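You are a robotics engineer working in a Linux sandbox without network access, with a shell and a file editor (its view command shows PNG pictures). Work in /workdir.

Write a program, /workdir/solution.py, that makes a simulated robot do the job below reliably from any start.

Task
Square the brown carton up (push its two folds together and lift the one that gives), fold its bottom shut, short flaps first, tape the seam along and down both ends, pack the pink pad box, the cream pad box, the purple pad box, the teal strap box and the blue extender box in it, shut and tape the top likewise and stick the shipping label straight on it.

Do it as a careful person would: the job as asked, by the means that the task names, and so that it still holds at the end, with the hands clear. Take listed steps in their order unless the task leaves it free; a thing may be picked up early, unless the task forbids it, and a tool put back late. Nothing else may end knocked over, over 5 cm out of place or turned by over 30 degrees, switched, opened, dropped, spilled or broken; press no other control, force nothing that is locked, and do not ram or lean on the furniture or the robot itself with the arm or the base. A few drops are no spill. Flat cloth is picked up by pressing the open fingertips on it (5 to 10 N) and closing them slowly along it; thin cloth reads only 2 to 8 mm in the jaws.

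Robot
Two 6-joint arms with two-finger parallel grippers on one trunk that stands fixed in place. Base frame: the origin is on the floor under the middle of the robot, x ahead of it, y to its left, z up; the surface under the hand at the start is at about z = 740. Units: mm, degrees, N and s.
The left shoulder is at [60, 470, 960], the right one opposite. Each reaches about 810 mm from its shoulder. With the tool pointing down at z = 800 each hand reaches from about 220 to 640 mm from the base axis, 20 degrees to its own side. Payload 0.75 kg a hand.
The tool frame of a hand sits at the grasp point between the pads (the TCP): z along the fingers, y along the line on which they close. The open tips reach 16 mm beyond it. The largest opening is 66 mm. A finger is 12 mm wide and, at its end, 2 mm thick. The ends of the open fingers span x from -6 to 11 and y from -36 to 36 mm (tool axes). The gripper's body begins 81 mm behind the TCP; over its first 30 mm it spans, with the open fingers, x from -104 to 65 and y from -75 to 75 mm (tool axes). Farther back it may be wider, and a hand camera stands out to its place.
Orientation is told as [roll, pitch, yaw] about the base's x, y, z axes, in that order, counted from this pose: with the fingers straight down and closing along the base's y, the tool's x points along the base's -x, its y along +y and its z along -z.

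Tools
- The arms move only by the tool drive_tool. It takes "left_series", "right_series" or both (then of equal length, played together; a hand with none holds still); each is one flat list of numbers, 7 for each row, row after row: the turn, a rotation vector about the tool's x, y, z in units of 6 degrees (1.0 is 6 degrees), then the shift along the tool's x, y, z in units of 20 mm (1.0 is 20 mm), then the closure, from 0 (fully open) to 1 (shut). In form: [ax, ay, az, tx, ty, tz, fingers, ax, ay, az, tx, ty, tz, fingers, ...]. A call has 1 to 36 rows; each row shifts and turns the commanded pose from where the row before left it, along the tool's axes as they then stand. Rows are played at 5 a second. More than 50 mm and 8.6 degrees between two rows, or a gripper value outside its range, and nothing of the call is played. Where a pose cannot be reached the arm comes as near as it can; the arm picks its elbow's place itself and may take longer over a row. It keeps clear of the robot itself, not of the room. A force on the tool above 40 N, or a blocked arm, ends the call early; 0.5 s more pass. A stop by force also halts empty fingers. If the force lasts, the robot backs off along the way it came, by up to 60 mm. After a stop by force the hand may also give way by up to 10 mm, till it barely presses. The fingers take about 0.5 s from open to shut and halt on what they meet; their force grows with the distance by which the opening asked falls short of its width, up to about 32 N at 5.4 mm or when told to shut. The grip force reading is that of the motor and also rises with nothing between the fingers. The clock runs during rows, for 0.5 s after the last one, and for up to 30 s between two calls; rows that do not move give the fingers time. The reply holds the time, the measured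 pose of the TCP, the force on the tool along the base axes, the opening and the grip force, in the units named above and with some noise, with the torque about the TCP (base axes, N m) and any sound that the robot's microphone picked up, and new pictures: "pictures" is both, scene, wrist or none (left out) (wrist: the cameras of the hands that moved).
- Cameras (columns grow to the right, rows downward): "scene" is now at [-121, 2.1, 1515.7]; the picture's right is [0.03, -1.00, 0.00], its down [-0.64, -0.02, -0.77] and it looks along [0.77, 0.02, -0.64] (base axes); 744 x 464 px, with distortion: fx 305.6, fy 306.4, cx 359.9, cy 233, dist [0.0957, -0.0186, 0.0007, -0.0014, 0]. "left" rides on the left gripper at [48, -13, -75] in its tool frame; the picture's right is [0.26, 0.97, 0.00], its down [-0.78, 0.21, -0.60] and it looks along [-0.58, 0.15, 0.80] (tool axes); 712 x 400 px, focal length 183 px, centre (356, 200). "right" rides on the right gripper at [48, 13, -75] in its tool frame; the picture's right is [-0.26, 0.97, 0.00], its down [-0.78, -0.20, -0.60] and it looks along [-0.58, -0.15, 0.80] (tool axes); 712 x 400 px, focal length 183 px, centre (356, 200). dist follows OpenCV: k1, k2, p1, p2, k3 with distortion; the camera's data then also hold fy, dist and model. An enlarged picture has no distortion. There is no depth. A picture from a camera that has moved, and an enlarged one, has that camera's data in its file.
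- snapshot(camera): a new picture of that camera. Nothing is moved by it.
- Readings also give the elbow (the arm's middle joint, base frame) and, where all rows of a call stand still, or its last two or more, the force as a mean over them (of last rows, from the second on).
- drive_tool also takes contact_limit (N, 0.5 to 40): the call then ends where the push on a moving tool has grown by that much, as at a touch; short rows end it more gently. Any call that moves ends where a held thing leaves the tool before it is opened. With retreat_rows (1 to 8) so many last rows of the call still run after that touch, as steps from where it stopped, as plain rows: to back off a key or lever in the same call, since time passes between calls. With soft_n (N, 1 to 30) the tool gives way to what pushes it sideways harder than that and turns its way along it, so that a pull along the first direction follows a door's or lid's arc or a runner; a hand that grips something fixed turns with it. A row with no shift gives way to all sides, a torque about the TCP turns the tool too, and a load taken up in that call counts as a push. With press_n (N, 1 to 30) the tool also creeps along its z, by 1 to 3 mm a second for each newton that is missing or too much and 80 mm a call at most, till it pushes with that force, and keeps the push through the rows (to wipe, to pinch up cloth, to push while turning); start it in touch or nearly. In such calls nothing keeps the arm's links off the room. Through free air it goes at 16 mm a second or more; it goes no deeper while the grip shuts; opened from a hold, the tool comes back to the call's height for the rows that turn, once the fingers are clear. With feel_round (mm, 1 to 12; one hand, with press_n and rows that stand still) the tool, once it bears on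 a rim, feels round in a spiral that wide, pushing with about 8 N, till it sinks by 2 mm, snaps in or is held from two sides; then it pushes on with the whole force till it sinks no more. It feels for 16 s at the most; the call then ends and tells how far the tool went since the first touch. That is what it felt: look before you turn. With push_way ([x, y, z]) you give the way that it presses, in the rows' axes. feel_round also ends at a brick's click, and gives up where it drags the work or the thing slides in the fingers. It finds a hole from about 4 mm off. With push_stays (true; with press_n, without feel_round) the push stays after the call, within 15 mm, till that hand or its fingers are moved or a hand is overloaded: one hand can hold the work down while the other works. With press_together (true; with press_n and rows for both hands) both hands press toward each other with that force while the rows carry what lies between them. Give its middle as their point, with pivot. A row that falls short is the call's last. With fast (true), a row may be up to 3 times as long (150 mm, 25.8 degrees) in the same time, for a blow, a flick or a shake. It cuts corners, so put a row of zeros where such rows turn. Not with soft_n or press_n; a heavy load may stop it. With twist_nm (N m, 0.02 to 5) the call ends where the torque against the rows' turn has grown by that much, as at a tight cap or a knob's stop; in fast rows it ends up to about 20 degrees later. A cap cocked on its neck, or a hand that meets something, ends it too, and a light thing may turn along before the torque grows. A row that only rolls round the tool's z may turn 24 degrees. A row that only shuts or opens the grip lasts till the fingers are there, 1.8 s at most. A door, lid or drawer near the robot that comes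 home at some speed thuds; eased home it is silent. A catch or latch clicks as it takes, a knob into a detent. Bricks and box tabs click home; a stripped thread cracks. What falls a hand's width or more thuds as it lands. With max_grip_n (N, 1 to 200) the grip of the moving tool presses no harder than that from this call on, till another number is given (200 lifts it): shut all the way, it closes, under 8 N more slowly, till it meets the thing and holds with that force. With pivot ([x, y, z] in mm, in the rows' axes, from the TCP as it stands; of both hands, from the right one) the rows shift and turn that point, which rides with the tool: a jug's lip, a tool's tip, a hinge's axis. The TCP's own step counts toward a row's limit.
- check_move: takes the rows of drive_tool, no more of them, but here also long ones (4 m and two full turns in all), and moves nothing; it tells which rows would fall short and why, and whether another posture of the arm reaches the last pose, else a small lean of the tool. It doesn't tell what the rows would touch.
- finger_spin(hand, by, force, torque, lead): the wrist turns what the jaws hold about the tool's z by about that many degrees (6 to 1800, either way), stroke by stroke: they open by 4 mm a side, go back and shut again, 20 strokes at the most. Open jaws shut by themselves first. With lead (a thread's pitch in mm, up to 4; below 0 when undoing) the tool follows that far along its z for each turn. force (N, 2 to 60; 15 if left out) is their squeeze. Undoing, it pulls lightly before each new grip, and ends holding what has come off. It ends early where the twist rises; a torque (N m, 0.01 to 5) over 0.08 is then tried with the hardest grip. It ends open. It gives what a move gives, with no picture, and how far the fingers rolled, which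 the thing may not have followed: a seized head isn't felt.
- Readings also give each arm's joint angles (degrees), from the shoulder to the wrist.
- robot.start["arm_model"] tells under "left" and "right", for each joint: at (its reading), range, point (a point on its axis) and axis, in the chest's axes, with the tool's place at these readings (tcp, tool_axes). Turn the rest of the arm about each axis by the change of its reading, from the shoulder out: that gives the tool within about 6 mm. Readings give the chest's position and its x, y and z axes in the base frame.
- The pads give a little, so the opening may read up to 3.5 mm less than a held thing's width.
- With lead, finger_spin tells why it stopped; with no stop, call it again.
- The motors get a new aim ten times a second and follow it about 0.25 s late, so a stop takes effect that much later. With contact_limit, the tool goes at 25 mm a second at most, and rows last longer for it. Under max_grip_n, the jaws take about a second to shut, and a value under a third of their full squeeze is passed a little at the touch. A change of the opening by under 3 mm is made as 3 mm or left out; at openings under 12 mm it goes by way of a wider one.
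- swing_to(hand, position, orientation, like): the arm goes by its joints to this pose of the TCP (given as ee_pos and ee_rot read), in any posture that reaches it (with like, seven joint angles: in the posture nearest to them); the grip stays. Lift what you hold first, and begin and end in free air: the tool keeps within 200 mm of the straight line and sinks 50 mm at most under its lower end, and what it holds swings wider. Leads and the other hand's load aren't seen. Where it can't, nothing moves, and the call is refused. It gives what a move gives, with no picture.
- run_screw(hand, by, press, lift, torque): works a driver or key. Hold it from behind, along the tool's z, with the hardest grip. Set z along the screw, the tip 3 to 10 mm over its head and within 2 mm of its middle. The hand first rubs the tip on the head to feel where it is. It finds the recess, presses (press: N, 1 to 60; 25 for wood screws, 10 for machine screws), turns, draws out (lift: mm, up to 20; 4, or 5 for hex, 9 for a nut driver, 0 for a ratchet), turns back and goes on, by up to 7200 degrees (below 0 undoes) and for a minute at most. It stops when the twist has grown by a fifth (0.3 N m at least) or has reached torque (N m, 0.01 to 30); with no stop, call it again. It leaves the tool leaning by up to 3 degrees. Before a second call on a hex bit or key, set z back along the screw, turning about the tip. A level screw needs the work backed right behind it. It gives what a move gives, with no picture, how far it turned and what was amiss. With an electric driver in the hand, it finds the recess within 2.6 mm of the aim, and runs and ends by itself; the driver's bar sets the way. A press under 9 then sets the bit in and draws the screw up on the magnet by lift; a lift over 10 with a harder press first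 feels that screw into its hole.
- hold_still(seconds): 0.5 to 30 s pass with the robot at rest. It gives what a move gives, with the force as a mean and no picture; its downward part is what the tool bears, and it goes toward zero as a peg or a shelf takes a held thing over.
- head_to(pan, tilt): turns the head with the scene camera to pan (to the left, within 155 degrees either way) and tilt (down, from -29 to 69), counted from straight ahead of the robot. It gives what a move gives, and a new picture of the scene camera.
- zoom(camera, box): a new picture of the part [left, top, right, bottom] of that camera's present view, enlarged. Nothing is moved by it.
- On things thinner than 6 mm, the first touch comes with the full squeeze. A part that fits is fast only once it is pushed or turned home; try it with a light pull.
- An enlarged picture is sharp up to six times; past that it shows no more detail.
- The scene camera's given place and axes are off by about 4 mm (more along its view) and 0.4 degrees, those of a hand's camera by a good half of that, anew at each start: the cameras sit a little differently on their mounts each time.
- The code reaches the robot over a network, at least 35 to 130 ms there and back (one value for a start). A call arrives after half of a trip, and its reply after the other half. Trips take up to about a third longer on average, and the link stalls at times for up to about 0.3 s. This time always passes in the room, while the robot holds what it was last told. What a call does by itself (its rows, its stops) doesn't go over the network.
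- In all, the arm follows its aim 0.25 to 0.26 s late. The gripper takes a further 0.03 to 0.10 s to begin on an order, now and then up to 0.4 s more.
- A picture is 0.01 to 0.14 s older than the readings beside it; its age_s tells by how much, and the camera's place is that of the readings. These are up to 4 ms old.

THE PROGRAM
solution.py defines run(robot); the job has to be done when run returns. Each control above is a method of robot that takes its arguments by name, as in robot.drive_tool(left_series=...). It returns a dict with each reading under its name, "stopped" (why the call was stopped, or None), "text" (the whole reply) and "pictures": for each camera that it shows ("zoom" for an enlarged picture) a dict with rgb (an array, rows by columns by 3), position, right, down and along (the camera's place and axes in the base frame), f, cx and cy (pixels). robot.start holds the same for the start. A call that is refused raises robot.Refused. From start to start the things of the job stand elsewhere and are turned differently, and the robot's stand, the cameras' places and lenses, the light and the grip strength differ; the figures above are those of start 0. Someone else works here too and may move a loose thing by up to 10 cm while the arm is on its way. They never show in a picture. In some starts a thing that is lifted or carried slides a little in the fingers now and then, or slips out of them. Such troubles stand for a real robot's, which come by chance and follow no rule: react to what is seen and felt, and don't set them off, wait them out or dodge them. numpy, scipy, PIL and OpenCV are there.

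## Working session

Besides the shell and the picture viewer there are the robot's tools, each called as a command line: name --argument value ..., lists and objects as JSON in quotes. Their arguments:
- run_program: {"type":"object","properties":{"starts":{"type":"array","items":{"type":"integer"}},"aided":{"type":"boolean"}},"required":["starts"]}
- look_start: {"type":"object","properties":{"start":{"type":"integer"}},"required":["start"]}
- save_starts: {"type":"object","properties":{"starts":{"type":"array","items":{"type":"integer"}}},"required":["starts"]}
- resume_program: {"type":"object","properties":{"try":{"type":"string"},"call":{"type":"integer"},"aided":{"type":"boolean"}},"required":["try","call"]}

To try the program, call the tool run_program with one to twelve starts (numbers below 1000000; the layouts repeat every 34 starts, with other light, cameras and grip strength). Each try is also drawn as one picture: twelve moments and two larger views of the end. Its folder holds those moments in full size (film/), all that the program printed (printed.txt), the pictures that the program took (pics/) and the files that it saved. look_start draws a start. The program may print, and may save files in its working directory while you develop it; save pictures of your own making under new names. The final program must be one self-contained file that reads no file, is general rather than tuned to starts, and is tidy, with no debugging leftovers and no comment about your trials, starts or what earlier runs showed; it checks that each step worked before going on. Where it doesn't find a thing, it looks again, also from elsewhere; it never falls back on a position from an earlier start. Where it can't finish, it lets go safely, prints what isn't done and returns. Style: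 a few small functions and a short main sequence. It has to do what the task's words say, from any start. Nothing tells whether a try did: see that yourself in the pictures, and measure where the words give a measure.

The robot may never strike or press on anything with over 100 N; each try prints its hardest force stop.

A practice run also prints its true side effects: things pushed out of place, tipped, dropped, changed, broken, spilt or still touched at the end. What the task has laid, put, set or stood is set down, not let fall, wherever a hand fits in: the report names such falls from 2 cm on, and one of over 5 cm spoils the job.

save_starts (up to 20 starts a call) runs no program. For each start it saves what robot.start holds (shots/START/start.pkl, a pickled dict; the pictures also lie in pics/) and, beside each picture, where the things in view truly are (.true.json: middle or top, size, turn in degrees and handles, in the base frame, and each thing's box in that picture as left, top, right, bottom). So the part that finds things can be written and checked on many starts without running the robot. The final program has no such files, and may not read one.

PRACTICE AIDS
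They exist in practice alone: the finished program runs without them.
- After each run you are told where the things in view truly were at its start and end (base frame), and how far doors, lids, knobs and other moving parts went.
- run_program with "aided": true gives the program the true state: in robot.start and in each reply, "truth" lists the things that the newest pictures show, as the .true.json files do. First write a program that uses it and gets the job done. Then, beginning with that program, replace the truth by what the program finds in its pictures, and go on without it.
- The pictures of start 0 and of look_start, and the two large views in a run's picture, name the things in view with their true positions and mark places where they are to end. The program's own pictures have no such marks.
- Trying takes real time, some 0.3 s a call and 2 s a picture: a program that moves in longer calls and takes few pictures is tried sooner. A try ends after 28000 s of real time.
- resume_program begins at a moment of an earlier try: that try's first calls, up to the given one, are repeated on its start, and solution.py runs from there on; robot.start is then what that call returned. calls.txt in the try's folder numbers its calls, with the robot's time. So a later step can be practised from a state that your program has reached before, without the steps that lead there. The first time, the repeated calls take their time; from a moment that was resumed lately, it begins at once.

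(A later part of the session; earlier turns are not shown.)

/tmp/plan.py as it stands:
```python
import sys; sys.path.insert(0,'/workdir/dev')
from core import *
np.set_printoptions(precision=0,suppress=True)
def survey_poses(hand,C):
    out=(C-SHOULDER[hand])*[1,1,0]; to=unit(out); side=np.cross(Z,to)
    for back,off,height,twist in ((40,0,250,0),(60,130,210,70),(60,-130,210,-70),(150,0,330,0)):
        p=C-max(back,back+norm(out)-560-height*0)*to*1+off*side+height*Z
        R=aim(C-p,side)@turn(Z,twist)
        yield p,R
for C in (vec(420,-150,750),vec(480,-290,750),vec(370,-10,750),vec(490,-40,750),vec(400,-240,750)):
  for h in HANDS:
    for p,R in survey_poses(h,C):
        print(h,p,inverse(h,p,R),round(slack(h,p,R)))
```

```bash
cd /workdir && ls && wc -l dev/*.py && cat dev/x4.py
```

```text
dev
dev_ctx6
dev_old
pics
runs
shots
solution.py
start0
view
   11 dev/build.py
   33 dev/clear.py
  391 dev/core.py
   76 dev/dbg.py
    7 dev/kpl.py
   12 dev/mont.py
   24 dev/off.py
  267 dev/plan.py
  291 dev/steps.py
  315 dev/vision.py
    9 dev/x1.py
   22 dev/x2.py
    4 dev/x3.py
   12 dev/x4.py
 1474 total
grip=take_gun(g); A=g.right; g.leave(A); ck('gunup',rim=rim,R=R,grip=grip)
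def sw(q,like=True):
    p,Q=forward('right',q); kw=dict(like=np.insert(q,2,0).tolist()) if like else {}
    try:
        r=robot.swing_to(hand='right',position=p.tolist(),orientation=Rotation.from_matrix(Q@DOWN).as_euler('xyz',degrees=True).tolist(),**kw)
        A.update(r); A.rest(); note('ok',q,A.joints,p,r['clock']); return True
    except robot.Refused as e: note('REF',q,p,str(e)[:200]); return False
q0=A.joints.copy(); q1=vec(26.9,-18.2,107.3,155.2,-42.7,6.4)
for f in (1,2/3,.5,1/3,.25,.15,.08):
    if sw(q0+(q1-q0)*f): sw(q0)
for d in np.eye(6)[[0,3,4,5]]:
    if sw(q0+(q1-q0)*d/3): sw(q0)
```

```bash
cd /workdir && cat dev/core.py
```

```text
"""Erect a carton, tape its bottom, pack it, tape its top and label it.

Lengths are in mm, angles in degrees. A pose is (position, rotation matrix) in the base frame.
"""
import cv2
import numpy as np
from scipy.spatial.transform import Rotation

HANDS = ("left", "right")
X, Y, Z = np.eye(3)
TABLE, FREE_AIR = 740.0, 1090.0
DOWN = np.diag([-1.0, 1.0, -1.0])
SHOULDER = {"left": np.array([60.0, 470.0, 960.0]), "right": np.array([60.0, -470.0, 960.0])}
MIRROR = {"left": np.array([-1, 1, 1, -1, 1, -1]), "right": np.ones(6)}
JOINT_RANGE = np.array([[-175, -104, 2, -175, -105, -175], [175, 70, 178, 175, 126, 175]])
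OPEN, SHUT = 0.0, 1.0


class Failed(Exception):
    """A step of the job could not be done."""


# ---------------------------------------------------------------- geometry

def vec(*values):
    return np.array(values, float)


def norm(v):
    return float(np.linalg.norm(v))


def unit(v):
    return np.asarray(v, float) / norm(v)


def sin(deg):
    return np.sin(np.radians(deg))


def cos(deg):
    return np.cos(np.radians(deg))


def wrap(deg, period=360):
    return (deg + period / 2) % period - period / 2


def heading(v):
    return float(np.degrees(np.arctan2(v[1], v[0])))


def spin(rotvec):
    return cv2.Rodrigues(np.radians(np.asarray(rotvec, float)))[0]


def turn(axis, deg):
    return spin(unit(axis) * deg)


def rotvec(R):
    return Rotation.from_matrix(R).as_rotvec(degrees=True)


def aim(z, y):
    """Tool axes with the fingers along z, closing as nearly as possible along y."""
    z = unit(z)
    y = unit(y - np.dot(y, z) * z)
    return np.column_stack([np.cross(y, z), y, z])


def between(a, b, share):
    return a[0] + (b[0] - a[0]) * share, a[1] @ spin(rotvec(a[1].T @ b[1]) * share)


def forward(hand, q):
    R = turn(Z, q[0]) @ turn(Y, q[1])
    elbow = SHOULDER[hand] + R @ vec(60, 0, 300)
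    R = R @ turn(Y, q[2])
    wrist = elbow + 300 * R[:, 2]
    R = R @ turn(Z, q[3]) @ turn(Y, q[4]) @ turn(Z, q[5])
    return wrist + 200 * R[:, 2], R


def inverse(hand, p, R, flipped=False):
    """Joint angles for a pose; out of reach, those of the stretched arm."""
    w = p - 200 * R[:, 2] - SHOULDER[hand]
    upper, fore = np.hypot(60, 300), 300.0
    d = min(norm(w), upper + fore - 0.01)
    lean = np.degrees(np.arctan2(np.hypot(w[0], w[1]), w[2]))
    shoulder = lean - np.degrees(np.arccos((upper**2 + d**2 - fore**2) / (2 * upper * d)) + np.arctan2(60, 300))
    forearm = lean + np.degrees(np.arccos((fore**2 + d**2 - upper**2) / (2 * fore * d)))
    M = (turn(Z, heading(w)) @ turn(Y, forearm)).T @ R
    roll, pitch, twist = heading(M[:, 2]), np.degrees(np.arccos(np.clip(M[2, 2], -1, 1))), heading([-M[2, 0], M[2, 1]])
    if flipped:
        roll, pitch, twist = wrap(roll + 180), -pitch, wrap(twist + 180)
    return vec(heading(w), shoulder, forearm - shoulder, roll, pitch, twist)


def slack(hand, p, R, flipped=False):
    """Degrees left to the nearest joint limit, to the stretched elbow or to the straight wrist."""
    q = inverse(hand, p, R, flipped)
    return min((q - JOINT_RANGE[0]).min(), (JOINT_RANGE[1] - q).min(), q[2] - 20, abs(q[4]) - 5)


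def ease(hand, way, flipped):
    """The least slack along straight lines through some poses."""
    poses = [between(a, b, k / 6) for a, b in zip(way, way[1:]) for k in range(6)] + [way[-1][:2]]
    jump = np.abs(np.diff([inverse(hand, *pose, flipped) for pose in poses], axis=0)).max(initial=0)
    return min(slack(hand, *pose, flipped) for pose in poses) - max(0, jump - 60)


def comfort(hand, poses):
    """The least slack over some poses, in the posture that suits them best."""
    return max(min(slack(hand, *pose[:2], flipped) for pose in poses) for flipped in (False, True))


def rising(hand, pose, flipped):
    """Poses from this one up into the free air: straight up if the arm can do that, else with the wrist held still."""
    path = [(pose[0] + up * Z, pose[1]) for up in np.arange(0, max(1, FREE_AIR + 35 - pose[0][2]), 35)]
    if ease(hand, [path[0], path[-1]], flipped) > 8:
        return path
    q, path = inverse(hand, *pose[:2], flipped), path[:1]
    while path[-1][0][2] < FREE_AIR and len(path) < 16:
        p = path[-1][0]
        slopes = np.column_stack([forward(hand, q + d)[0] - p for d in np.eye(6)[:3]])
        out = (p - SHOULDER[hand]) * vec(1, 1, 0)
        drift = np.clip(35 - norm(out) / 10, -16, 16) * np.interp(p[2], [900, 1100], [0.25, 1])
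        step = np.linalg.solve(slopes, 32 * Z + drift * unit(out))
        q[:3] += step / max(1, np.abs(step).max() / 7)
        path.append(forward(hand, q))
    return path


# ---------------------------------------------------------------- the robot

class Arm:
    """One arm: its calibration, its last reading and the pose that it is told to hold."""

    def __init__(self, hand):
        self.hand = hand
        self.errors = np.zeros(15)  # joint zeros, place of the base, turn and shift of the camera
        self.closure, self.sense = OPEN, np.zeros(6)

    def update(self, reply):
        get = lambda name: np.array(reply[f"{self.hand}_{name}"], float)
        self.read = get("ee_pos"), Rotation.from_euler("xyz", get("ee_rot"), degrees=True).as_matrix() @ DOWN
        self.joints = np.delete(get("joint angles"), 2) * MIRROR[self.hand]
        self.force, self.width = get("force"), float(get("gripper_width"))
        self.flipped = self.joints[4] < 0

    def corrected(self, read, joints, errors):
        (p0, R0), (p1, R1) = forward(self.hand, joints), forward(self.hand, joints + errors[:6])
        return read[0] + p1 - p0 + errors[6:9], R1 @ R0.T @ read[1]

    @property
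    def pose(self):
        return self.corrected(self.read, self.joints, self.errors)

    def rest(self):
        """Takes the measured pose as the commanded one, as the robot does after a stop."""
        self.told, self.goal, self.aimed, self.trim = self.read, self.pose, self.joints, np.zeros(6)

    @property
    def miss(self):
        """The shift and the turn that would take the tool to its goal."""
        return np.r_[self.goal[0] - self.pose[0], rotvec(self.goal[1] @ self.pose[1].T)]

    def order(self, p, R, flipped):
        """What to ask for, against zero errors, sag and friction, so that the tool truly gets to (p, R)."""
        q = inverse(self.hand, p + self.trim[:3] - self.errors[6:9], spin(self.trim[3:]) @ R, flipped) - self.errors[:6]
        q = np.clip(q, *(JOINT_RANGE + [[2, 2, 14, 2, 1.5, 2], [-2] * 6]))
        self.sense = np.clip(self.sense + (q - self.aimed) / 0.15, -1, 1)
        self.goal, self.aimed = (p, R), q
        height = lambda q: (lambda p, R: p[2] - 100 * R[2, 2])(*forward(self.hand, q))
        lever = np.array([height(q) - height(q + d) for d in np.eye(6)]) / np.radians(1000)
        sag = vec(0, 3, 0, 3.3, 3.3, 0) * lever + vec(0, -0.2, 0.5, 0, 0, 0)
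        friction = vec(0.2, 0.35 + 1.25 * abs(lever[1]), 0.45, 0.18, 0.2, 0.2)
        return forward(self.hand, q - sag + friction * self.sense)


class Rig:
    """Moves the arms to true poses in the base frame and takes calibrated pictures."""

    def __init__(self, robot):
        self.robot = robot
        self.arms = {hand: Arm(hand) for hand in HANDS}
        self.left, self.right = self.arms.values()
        self.scene_errors = np.zeros(6)
        self.scene, self.white, self.places, self.edge, self.attempt = None, {}, {}, None, 0
        for arm in self.arms.values():
            arm.update(robot.start)
            arm.rest()

    def call(self, name, **args):
        try:
            reply = getattr(self.robot, name)(**args)
        except self.robot.Refused as refusal:
            raise Failed(str(refusal)) from None
        if "left_ee_pos" in reply:
            for arm in self.arms.values():
                arm.update(reply)
        return reply

    def drive(self, arms, name, **args):
        """Makes a call that moves these arms, and fails if they did not get through it. Returns the sounds heard."""
        try:
            reply = self.call(name, **args)
            if reply["stopped"] or "out of reach" in reply["text"]:
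                raise Failed(f"a move was cut short: {reply['stopped'] or 'out of reach'}")
        except Failed:
            for arm in arms:
                arm.rest()
            raise
        return [word for line in reply["text"].splitlines() if line.startswith("heard:") for word in line.replace(",", " ").split()[1:]]

    def swing(self, arm, p, R, flips=(False,)):
        """Takes the arm by its joints to a pose, in the nearest of these postures, arching over the lower of the two ends."""
        start = arm.joints
        end = min((inverse(arm.hand, p, R, flipped) for flipped in flips), key=lambda q: norm(q - start))
        legs = int(np.abs(end - start).max() // 65) + 1
        floor = min(arm.pose[0][2], p[2])
        arm.trim = np.zeros(6)
        for leg in range(1, legs + 1):
            q = start + (end - start) * leg / legs
            while leg < legs and forward(arm.hand, q)[0][2] < floor and q[1] > JOINT_RANGE[0, 1] + 10:
                q[1] -= 3
            arm.told = arm.order(*forward(arm.hand, q), q[4] < 0)
            like = np.insert(q * MIRROR[arm.hand], 2, 0)
            angles = Rotation.from_matrix(arm.told[1] @ DOWN).as_euler("xyz", degrees=True)
            self.drive([arm], "swing_to", hand=arm.hand, position=arm.told[0].tolist(), orientation=angles.tolist(), like=like.tolist())

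    def play(self, paths, **options):
        """Plays one pose a row for each arm in paths. Returns the sounds heard."""
        count, heard = max(map(len, paths.values())), []
        for first in range(0, count, 36):
            series = {}
            for arm, path in paths.items():
                rows = series[f"{arm.hand}_series"] = []
                for i in range(first, min(count, first + 36)):
                    p, R, *closure = path[min(i, len(path) - 1)]
                    arm.closure = closure[0] if closure else arm.closure
                    p, R = arm.order(p, R, arm.flipped)
                    shift, twist = arm.told[1].T @ (p - arm.told[0]), rotvec(arm.told[1].T @ R)
                    shift, twist = shift / max(1, norm(shift) / 49.5), twist / max(1, norm(twist) / 8.5)
                    arm.told = arm.told[0] + arm.told[1] @ shift, arm.told[1] @ spin(twist)
                    rows += [*(twist / 6).tolist(), *(shift / 20).tolist(), float(arm.closure)]
            heard += self.drive(paths, "drive_tool", **series, **options)
        return heard

    def move(self, ways, step=40, **options):
        """Takes each arm along straight lines through its list of poses, all in time with each other."""
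        paths = {arm: [arm.goal] for arm in ways}
        for leg in range(max(map(len, ways.values()))):
            ends = {arm: way[min(leg, len(way) - 1)] for arm, way in ways.items()}
            starts = {arm: path[-1] for arm, path in paths.items()}
            rows = max(max(norm(ends[a][0] - starts[a][0]) / step, norm(rotvec(starts[a][1].T @ ends[a][1])) / 7.5) for a in ways)
            rows = max(1, int(np.ceil(rows)))
            for arm, end in ends.items():
                paths[arm] += [(*between(starts[arm], end, (i + 1) / rows), *end[2:]) for i in range(rows)]
        return self.play({arm: path[1:] for arm, path in paths.items()}, **options)

    def go(self, arm, *way, **options):
        return self.move({arm: way}, **options)

    def shift(self, arm, by, **options):
        return self.go(arm, (arm.goal[0] + by, arm.goal[1]), **options)

    def leave(self, *arms):
        """Lifts the arms into the free air."""
        paths = {arm: rising(arm.hand, arm.goal, arm.flipped)[1:] for arm in arms if arm.goal[0][2] < FREE_AIR}
        if paths:
            self.play(paths)

    def enter(self, ways):
        """Brings each arm from above to the first of its poses, in the posture that suits them all."""
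        self.leave(*ways)
        paths = {}
        for arm, way in ways.items():
            flipped = ease(arm.hand, way, True) > ease(arm.hand, way, False)
            paths[arm] = [(*pose, *way[0][2:]) for pose in rising(arm.hand, way[0], flipped)[::-1]]
            self.swing(arm, *paths[arm][0][:2], [flipped])
        return self.play(paths)

    def settle(self, *arms, within=1.5, tries=3, ways=1):
        """Trims the command till the soft joints have truly brought each tool to its goal, in these ways of the six."""
        for _ in range(tries):
            off = [arm for arm in arms if norm(arm.miss * ways) > within]
            if not off:
                break
            for arm in off:
                arm.trim = np.clip(arm.trim + 0.8 * arm.miss * ways, -20, 20)
            self.play({arm: [arm.goal] * 2 for arm in off})

    def press_in(self, poses, depths, lag):
        """Takes arms through poses(depth), depth by depth, till they trail by lag in all or meet a firm push. Returns that depth."""
        for depth in depths:
            self.move({arm: [pose] for arm, pose in poses(depth).items()}, step=5)
            ways = {arm: unit(pose[0] - arm.goal[0]) for arm, pose in poses(depth + 1).items()}
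            note(f"   press {depth}", [(round(arm.miss[:3] @ way), round(norm(arm.force))) for arm, way in ways.items()])
            if sum(arm.miss[:3] @ way for arm, way in ways.items()) > lag or max(norm(arm.force) for arm in ways) > 31:
                break
        return depth

    def grip(self, arm, closure, **options):
        self.play({arm: [(*arm.goal, closure)] * 3}, **options)
        return arm.width

    def look_ahead(self):
        self.scene = View(self, "scene", self.call("head_to", pan=0, tilt=45)["pictures"]["scene"])

    def snap(self, camera):
        return View(self, camera, self.call("snapshot", camera=camera)["pictures"][camera])

    def zoom(self, points, view=None, margin=0.12):
        """An enlarged picture of the part of a camera's view that holds these points."""
        view = view or self.scene
        pixels, size = view.project(points), np.array(view.rgb.shape[1::-1])
        middle, span = (pixels.max(0) + pixels.min(0)) / 2, np.ptp(pixels, axis=0)
        half = size / 2 * np.clip((span / size).max() * (1 + 2 * margin), 1 / 6, 0.9)
        middle = np.clip(middle, half, size - half)
        box = [int(round(c)) for c in (*(middle - half), *(middle + half))]
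        return View(self, view.camera, self.call("zoom", camera=view.camera, box=box)["pictures"]["zoom"])


# ---------------------------------------------------------------- pictures

class View:
    """A picture, with its colours balanced and its camera put where it truly is."""

    def __init__(self, rig, camera, picture):
        self.camera, self.rgb = camera, picture["rgb"]
        self.focal = vec(picture["f"], picture.get("fy", picture["f"]))
        self.centre = vec(picture["cx"], picture["cy"]) - 0.5
        self.dist = np.array(picture.get("dist", np.zeros(5)), float)
        axes = np.column_stack([picture["right"], picture["down"], picture["along"]])
        self.given = np.array(picture["position"], float), Rotation.from_matrix(axes).as_matrix()
        self.arm = rig.arms.get(camera)
        if self.arm:
            self.read, self.joints = self.arm.read, self.arm.joints
        self.place(self.arm.errors if self.arm else rig.scene_errors)
        if camera not in rig.white:
            rig.white[camera] = white_of(self.rgb)
        self.colour = cv2.GaussianBlur(self.rgb.astype(np.float32), (0, 0), 0.8) / rig.white[camera]

    def place(self, errors):
        p, R = self.given
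        if self.arm:
            self.tool = self.arm.corrected(self.read, self.joints, errors)
            carry = self.tool[1] @ self.read[1].T
            p, R = self.tool[0] + carry @ (p - self.read[0]), carry @ R
        self.eye, self.axes = p + R @ errors[-3:], R @ spin(errors[-6:-3])

    def project(self, points):
        local = (np.reshape(points, (-1, 3)) - self.eye) @ self.axes
        xy = local[:, :2] / np.maximum(local[:, 2:], 1.0)
        r2 = np.minimum((xy**2).sum(1, keepdims=True), 3.0)
        return self.centre + self.focal * xy * (1 + self.dist[0] * r2 + self.dist[1] * r2**2)

    def onto(self, pixels, z):
        """The points at height z that these pixels show."""
        xy = seen = (np.reshape(pixels, (-1, 2)) - self.centre) / self.focal
        for _ in range(6):
            r2 = (xy**2).sum(1, keepdims=True)
            xy = seen / (1 + self.dist[0] * r2 + self.dist[1] * r2**2)
        rays = np.c_[xy, np.ones(len(xy))] @ self.axes.T
        return self.eye + rays * (z - self.eye[2]) / np.minimum(rays[:, 2:], -1e-3)

    def sample(self, image, pixels):
        """Values of an image at these pixels; not a number outside it."""
        maps = np.reshape(pixels, (-1, np.shape(pixels)[-2], 2)).astype(np.float32)
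        values = cv2.remap(image, maps[..., 0], maps[..., 1], cv2.INTER_LINEAR, borderValue=(np.nan,) * 3)
        return values.reshape(np.shape(pixels)[:-1] + image.shape[2:])


def white_of(rgb):
    """The camera's colour cast, from the grey room that fills most of a wide picture."""
    pixels = cv2.blur(rgb.astype(np.float32), (5, 5)).reshape(-1, 3) + 1
    pixels = pixels[(pixels.mean(1) > np.percentile(pixels.mean(1), 50)) & (pixels.max(1) < 250)]
    tint = np.log(pixels / pixels[:, 1:2])
    grey = np.median(tint, axis=0)
    for reach in (0.2, 0.1, 0.05):
        near = np.abs(tint - grey).max(1) < reach
        grey = np.median(tint[near], axis=0) if near.any() else grey
    return (np.exp(grey) * np.median(pixels[near, 1] if near.any() else pixels[:, 1])).astype(np.float32)


def tints(colour):
    """Brightness, red against blue, and green against both."""
    r, g, b = np.moveaxis(np.log(np.maximum(colour, 0) + 0.02), -1, 0)
    return colour.max(-1), r - b, g - (r + b) / 2
```

```bash
cd /workdir && cat dev/plan.py
```

```text
# ---------------------------------------------------------------- poses of the hands

HAND = np.vstack([block((-6, 8), (-36, 36), (16,)), block((-15, 15), (-44, 44), (-20,)), block((-30, 30), (-58, 58), (-55,)),
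                  block((-35, 35), (-75, -38, 0, 38, 75), (-81, -105)), block((65,), (-27, 0, 27), (-63, -92)),
                  block((-104,), (-23, 23), (-100, -138)), block((-35, 35), (-35, 35), (-150, -200))])  # its corners, fingers open
SLIDE = 95.0  # how far the carton is taken away from the goods while its walls rise
SLOTS = (62, 7), (0, 4), (-62, 7), (31, 45), (-31, 45)  # for the boxes: along the carton, and above the table
ROLLER = vec(104, -60, 0)  # the tape gun's roller, from the middle of the roll
GUN_GRIP = vec(-76, -27, -2), aim(vec(sin(34), 0, -cos(34)), Y)  # the hand, from there
GUN_HUNG = GUN_GRIP[0], turn(Y, -6) @ GUN_GRIP[1]  # the same, once the gun has sagged in the jaws


def tip(p, R, *closure):
    """The pose that puts the fingertips at p."""
    return (p - 16 * R[:, 2], R, *closure)


def opening(mm):
    return 1 - mm / 66


def raised(pose, by):
    return (pose[0] + by * Z, *pose[1:])


def on_flat(hand, flat, up):
    """Shut fingertips on this hand's part of the flat carton, leaning toward their shoulder as far as their reach needs."""
    middle, R = frame(flat, TABLE + up)
    p = middle + R @ (vec(-115, -85, 11) if hand == "left" else vec(110, 0, 13.5))
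    out = (p - SHOULDER[hand]) * vec(1, 1, 0)
    lean = np.interp(norm(out), [480, 680], [0, 33])
    return tip(p + 8 * sin(lean) * Z, turn(Z, heading(out)) @ aim(vec(sin(lean), 0, -cos(lean)), Y), SHUT)


def behind_fold(flat, angle, slide=0.0, up=0.0):
    """The left fingertips behind the carton's left fold, leaning away from the wall that rises there and toward their shoulder."""
    (middle, R), tilt = frame(flat), np.interp(angle, [64, 90], [22, 50])
    axes = turn(Z, np.clip(-70 - flat[2], 0, 25)) @ aim(vec(sin(tilt), 0, -cos(tilt)), Y)
    return tip(middle + R @ vec(slide - 216, -10, up), R @ axes, SHUT)


def at_fold(flat, angle, press, slide=0.0):
    """The right fingertips pressed on the carton's right fold, which has risen by angle."""
    (middle, R), share = frame(flat), np.interp(angle, [50, 90], [0, 1])
    tilt = 12 - 37 * share
    p = vec(33 + slide, -10, -1) + (170 - press) * vec(cos(angle), 0, sin(angle)) - 8 * share * vec(sin(tilt - 18), 0, cos(tilt - 18))
    return tip(middle + R @ p, R @ aim(vec(-sin(tilt), 0, -cos(tilt)), -Y), SHUT)


def clasp(hand, middle, R, swing, gap):
    """Open fingertips on this hand's end wall. R's x runs to the right end; swing leans the hand from straight down toward R's y."""
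    inward = R[:, 0] * (1 if hand == "left" else -1)
    along = R @ vec(0, sin(swing), -cos(swing))
    z, x = sin(83) * inward + cos(83) * along, sin(83) * along - cos(83) * inward
    return tip(middle - (LONG + 2 + gap) * inward, aim(z, np.cross(z, x)), opening(44))


def own_end(hand, R):
    """The carton's axes as this hand sees them, with x running inward from its end."""
    return R if hand == "left" else R @ turn(Z, 180)


def short_flap(hand, rim, R, angle):
    """Shut fingertips that have pushed this hand's short flap in by that angle."""
    R, lean = own_end(hand, R), np.interp(angle, [0, 90, 130], [45, 40, 30])
    touch = vec(3.5 - LONG, 0, -4) + turn(Y, angle) @ vec(-6, 0, 55)
    return tip(rim + R @ touch, R @ aim(vec(sin(lean), 0, -cos(lean)), Y), SHUT)


def long_flap(hand, rim, R, angle, inset, height, *closure):
    """Fingertips on both faces of a long flap (the left hand's is the near one) that is turned in by angle."""
    R, flap = own_end(hand, R), turn(X, -angle)
    p = vec(inset - LONG, 3.5 - WIDE, 0) + flap @ vec(0, -1.75, height)
    return tip(rim + R @ p, R @ flap @ aim(vec(1, 0, -1), Y), *closure)


def far_flap(rim, R, angle, press=0.0):
    """The right hand's shut fingertips on the middle of the far flap, which they have pushed in by angle."""
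    touch = vec(0, WIDE - 3.5, -press) + turn(X, angle) @ vec(0, 8, 58)
    share = np.interp(angle, [40, 90], [0, 1])
    return tip(rim + R @ touch, R @ turn(X, -10 * share) @ turn(Y, 40 - 12 * share) @ aim(-Z, -Y), SHUT)


def near_flap(rim, R, angle, press=0.0, inset=62.0):
    """The left hand's open fingers, nearly level. One has pushed the near flap in by angle; at 90 they span the seam."""
    touch = vec(inset - LONG, 36.5 - WIDE, 8 - press) + turn(X, -angle) @ vec(0, -3.5, 52)
    return tip(rim + R @ touch, R @ turn(Z, 22) @ aim(vec(cos(24), 0, -sin(24)), Y), OPEN)


def beyond_seam(rim, R, press):
    """The left hand's fingertips on the far flap, clear of the tape gun's way."""
    return tip(rim + R @ vec(-78, 64, 8 - press), R @ turn(Z, -35) @ aim(vec(cos(24), 0, -sin(24)), Y), opening(24))


def on_gun(place, grip=GUN_GRIP):
    """The hand on the handle of the tape gun that lies at this place."""
    middle, R = frame(place, TABLE + GUN_LEVEL)
    return middle + R @ grip[0], R @ grip[1]


def gun_on(rim, R, along, height, lean, grip):
    """The hand's pose when the gun's roller is at this place over the seam and its handle leans to the left by lean."""
    axes = R @ turn(Y, -lean) @ np.column_stack([-Z, X, -Y])
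    return rim + R @ vec(along, 0, height) + axes @ (grip[0] - ROLLER), axes @ grip[1]


def on_box(name, place, foot, lean=20, tilt=0):
    """Fingertips on the long sides of a box that stands so high off the table. They point along its heading by lean."""
    top, R = frame(place, TABLE + foot + GOODS[name][2])
    return tip(top + R @ vec(8, 0, -16), R @ turn(X, tilt) @ aim(vec(sin(lean), 0, -cos(lean)), Y))


def in_slot(name, carton_place, slot):
    """The right hand with a box just over its place in the carton, leaning so as to keep clear of the flaps."""
    along, foot = SLOTS[slot]
    return on_box(name, carton_place + turn(Z, carton_place[2]) @ vec(along, 14, 90), foot + 5, 20, -along / 5)


# ---------------------------------------------------------------- choosing places

STAND = 182.0  # the x at which the robot's own base plate ends
BULK = {"stand": [block((0, STAND + 10), (-700, 700), (40, 103))], "goods board": cuboid(*BOARD),
        "label": [block((-57, 80), (-70, 70), (0, 75))],
        "tape gun": [block((-54, 54), (-22, 22), (0, 58)), block((-38, 38), (-38, 38), (0, 58)), block((-22, 22), (-54, 54), (0, 58)),
                     block((-190, -40), (-38, -16), (0, 46)), block((40, 117), (-73, -25), (0, 58))],
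        **{name: cuboid(*size, 8) for name, size in GOODS.items()}}


def room(points, bulks):
    """The least distance from some points to some blocks, each given with its place."""
    least = np.inf
    for solids, place in bulks:
        origin, R = frame(place)
        local = (points - origin) @ R
        for solid in solids:
            outside = np.maximum(solid.min(0) - local, local - solid.max(0))
            least = min(least, (np.linalg.norm(np.maximum(outside, 0), axis=1) + np.minimum(outside.max(1), 0)).min())
    return least


def in_the_way(rig, *but):
    return [(BULK[name], place) for name, place in {**rig.places, "stand": vec(0, 0, 0)}.items() if name in BULK and name not in but]


def corners_of(*poses, fingers=66):
    hand = HAND - (HAND[:, 2:] > -60) * np.sign(HAND) * vec(0, 33 - fingers / 2, 0)
    return np.vstack([hand @ pose[1].T + pose[0] for pose in poses])


def footprint(place, half_length, half_width):
    xs, ys = np.linspace(-half_length, half_length, 13), np.linspace(-half_width, half_width, 9)
    return placed([np.vstack([block(xs, ys[[0, -1]], (4,)), block(xs[[0, -1]], ys, (4,))])], *place)[0]


def best(candidates, margins, enough=np.inf):
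    """The candidate whose least margin is the greatest, or the first one with enough of it."""
    found = -np.inf, None
    for candidate in candidates:
        least = np.inf
        for margin in margins(candidate):
            least = min(least, margin)
            if least <= found[0]:
                break
        else:
            found = least, candidate
            if least >= enough:
                break
    note(f"  best {found[0]:.0f} {found[1]}")
    return found[1]


def squaring_place(rig, flat):
    """The nearest place from which both hands get at the flat carton's folds, with the left arm stiff against the push."""
    def margins(place):
        lefts, right = [behind_fold(place, 0), behind_fold(place, 76, SLIDE, 10), behind_fold(place, 90, SLIDE, 10)], at_fold(place, 2, -13)
        yield 52 - heading(lefts[0][0] - SHOULDER["left"]) + place[2]
        yield comfort("left", lefts) * 0.7
        yield footprint(place, 140, DEEP)[:, 0].min() - rig.edge + 8
        yield footprint(place, 206, 137)[:, 0].min() - STAND
        yield room(corners_of(*lefts, fingers=0), in_the_way(rig)) + 3
        yield room(corners_of(right, fingers=0), in_the_way(rig))
        yield room(footprint(place, 206, 137), in_the_way(rig)) + 3
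        yield room(footprint((flat + place) / 2, 206, 137), in_the_way(rig)) + 10

    turns = np.arange(0, max(1, -78 - flat[2]), 7)
    shifts = sorted(block(range(-60, 61, 10), range(-100, 21, 20), turns), key=lambda shift: norm(shift * vec(1, 1, 2)))
    return best([flat + turn(Z, flat[2]) @ shift for shift in shifts], margins, 8)


def gun_margins(place, height, gun):
    """How far the carton is from the tape gun, and from the hand that takes it."""
    yield room(footprint(place, LONG, WIDE), [(BULK["tape gun"], gun)]) / 2
    yield room(corners_of(on_gun(gun), fingers=45), [(cuboid(2 * LONG, 2 * WIDE, height), place)]) / 2


def closing_margins(rig, place, height):
    """How well both hands can fold and tape the flaps of a carton of this height, and fetch the gun past it."""
    rim, R = frame(place, TABLE + height)
    yield (footprint(place, LONG, WIDE)[:, 0].min() - rig.edge + 40) / 2
    yield room(footprint(place, LONG, WIDE) + 40 * Z, in_the_way(rig)) / 2
    yield room(footprint(place, LONG, WIDE), in_the_way(rig)) / 2
    yield comfort("right", [gun_on(rim, R, *at, GUN_HUNG) for at in ((-LONG - 30, 0, 46), (LONG + 30, -36, 20))])
    yield comfort("left", [beyond_seam(rim, R, 0)])
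    yield from gun_margins(place, height, rig.places["tape gun"])
    for hand in HANDS:
        last = [near_flap(rim, R, 0), near_flap(rim, R, 90)] if hand == "left" else [far_flap(rim, R, 25), far_flap(rim, R, 90)]
        yield comfort(hand, last + [short_flap(hand, rim, R, 105), long_flap(hand, rim, R, 0, 40, 100), long_flap(hand, rim, R, 50, 40, 0)])


def clasp_margins(rig, place, *holds):
    """How well both hands get at the end walls, for each hold: its place from the middle of the carton's footprint, and its swing."""
    middle, R = frame(place)
    for hand in HANDS:
        poses = [clasp(hand, middle + R @ vec(0, across, height), R, swing, gap) for across, height, swing in holds for gap in (0, 25)]
        yield comfort(hand, poses)
        yield room(corners_of(*poses), in_the_way(rig))


def work_place(margins):
    """The best place for closing the carton, allowing for the way it creeps while its flaps are folded."""
    return best(block(range(300, 441, 20), range(-80, -281, -20), range(-55, -91, -5)), margins) + vec(8, 0, 3)


def bottom_up_place(rig):
    def margins(place):
        yield from closing_margins(rig, place, 2 * DEEP + FLAP)
        yield from clasp_margins(rig, place, (55, DEEP + FLAP, 0), (-50, DEEP + FLAP + 15, 90))

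    return work_place(margins)


def upright_place(rig, gun_home):
    def margins(place):
        yield from closing_margins(rig, place, 2 * DEEP + 3.5)
        yield from clasp_margins(rig, place, (15, WIDE + 50, 0), (-33, WIDE + 55, 90), (55, DEEP + 36, 0))
        yield from gun_margins(place, 2 * DEEP + 7, gun_home)
        yield comfort("right", [raised(in_slot("pink", place, slot), up) for slot in (0, 2) for up in (0, 215)])

    return work_place(margins)


def relay_place(rig, name):
    """Where the left hand can set a box down for the right one: on the table or well on the board."""
    others = in_the_way(rig, name, "goods board") + [(carton(3.5, FLAP), rig.places["carton"])]

    def margins(place):
        rim, foot = footprint(place, *np.divide(GOODS[name][:2], 2)), foot_at(rig, place)
        yield place[0] - rig.edge - 25
        yield room(footprint(place, GOODS[name][0] / 2, 40) + 20 * Z, others)
        yield room(rim, [(BULK["goods board"], rig.places["goods board"])]) + 8 if foot == 0 else board_margin(rig, place) - 25
        poses = [raised(on_box(name, place, foot), up) for up in (0, 70)]
        yield room(corners_of(*poses), others)
        yield from (comfort(hand, poses) for hand in HANDS)

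    return best(block(range(260, 521, 15), range(-120, 121, 15), range(-60, 61, 20)), margins)


def board_margin(rig, place):
    """How far a place lies inside the goods board."""
    middle, R = frame(rig.places["goods board"])
    return (np.divide(BOARD[:2], 2) - np.abs((frame(place)[0] - middle) @ R)[:2]).min()


def foot_at(rig, place):
    return BOARD[2] * (board_margin(rig, place) > 0)
```

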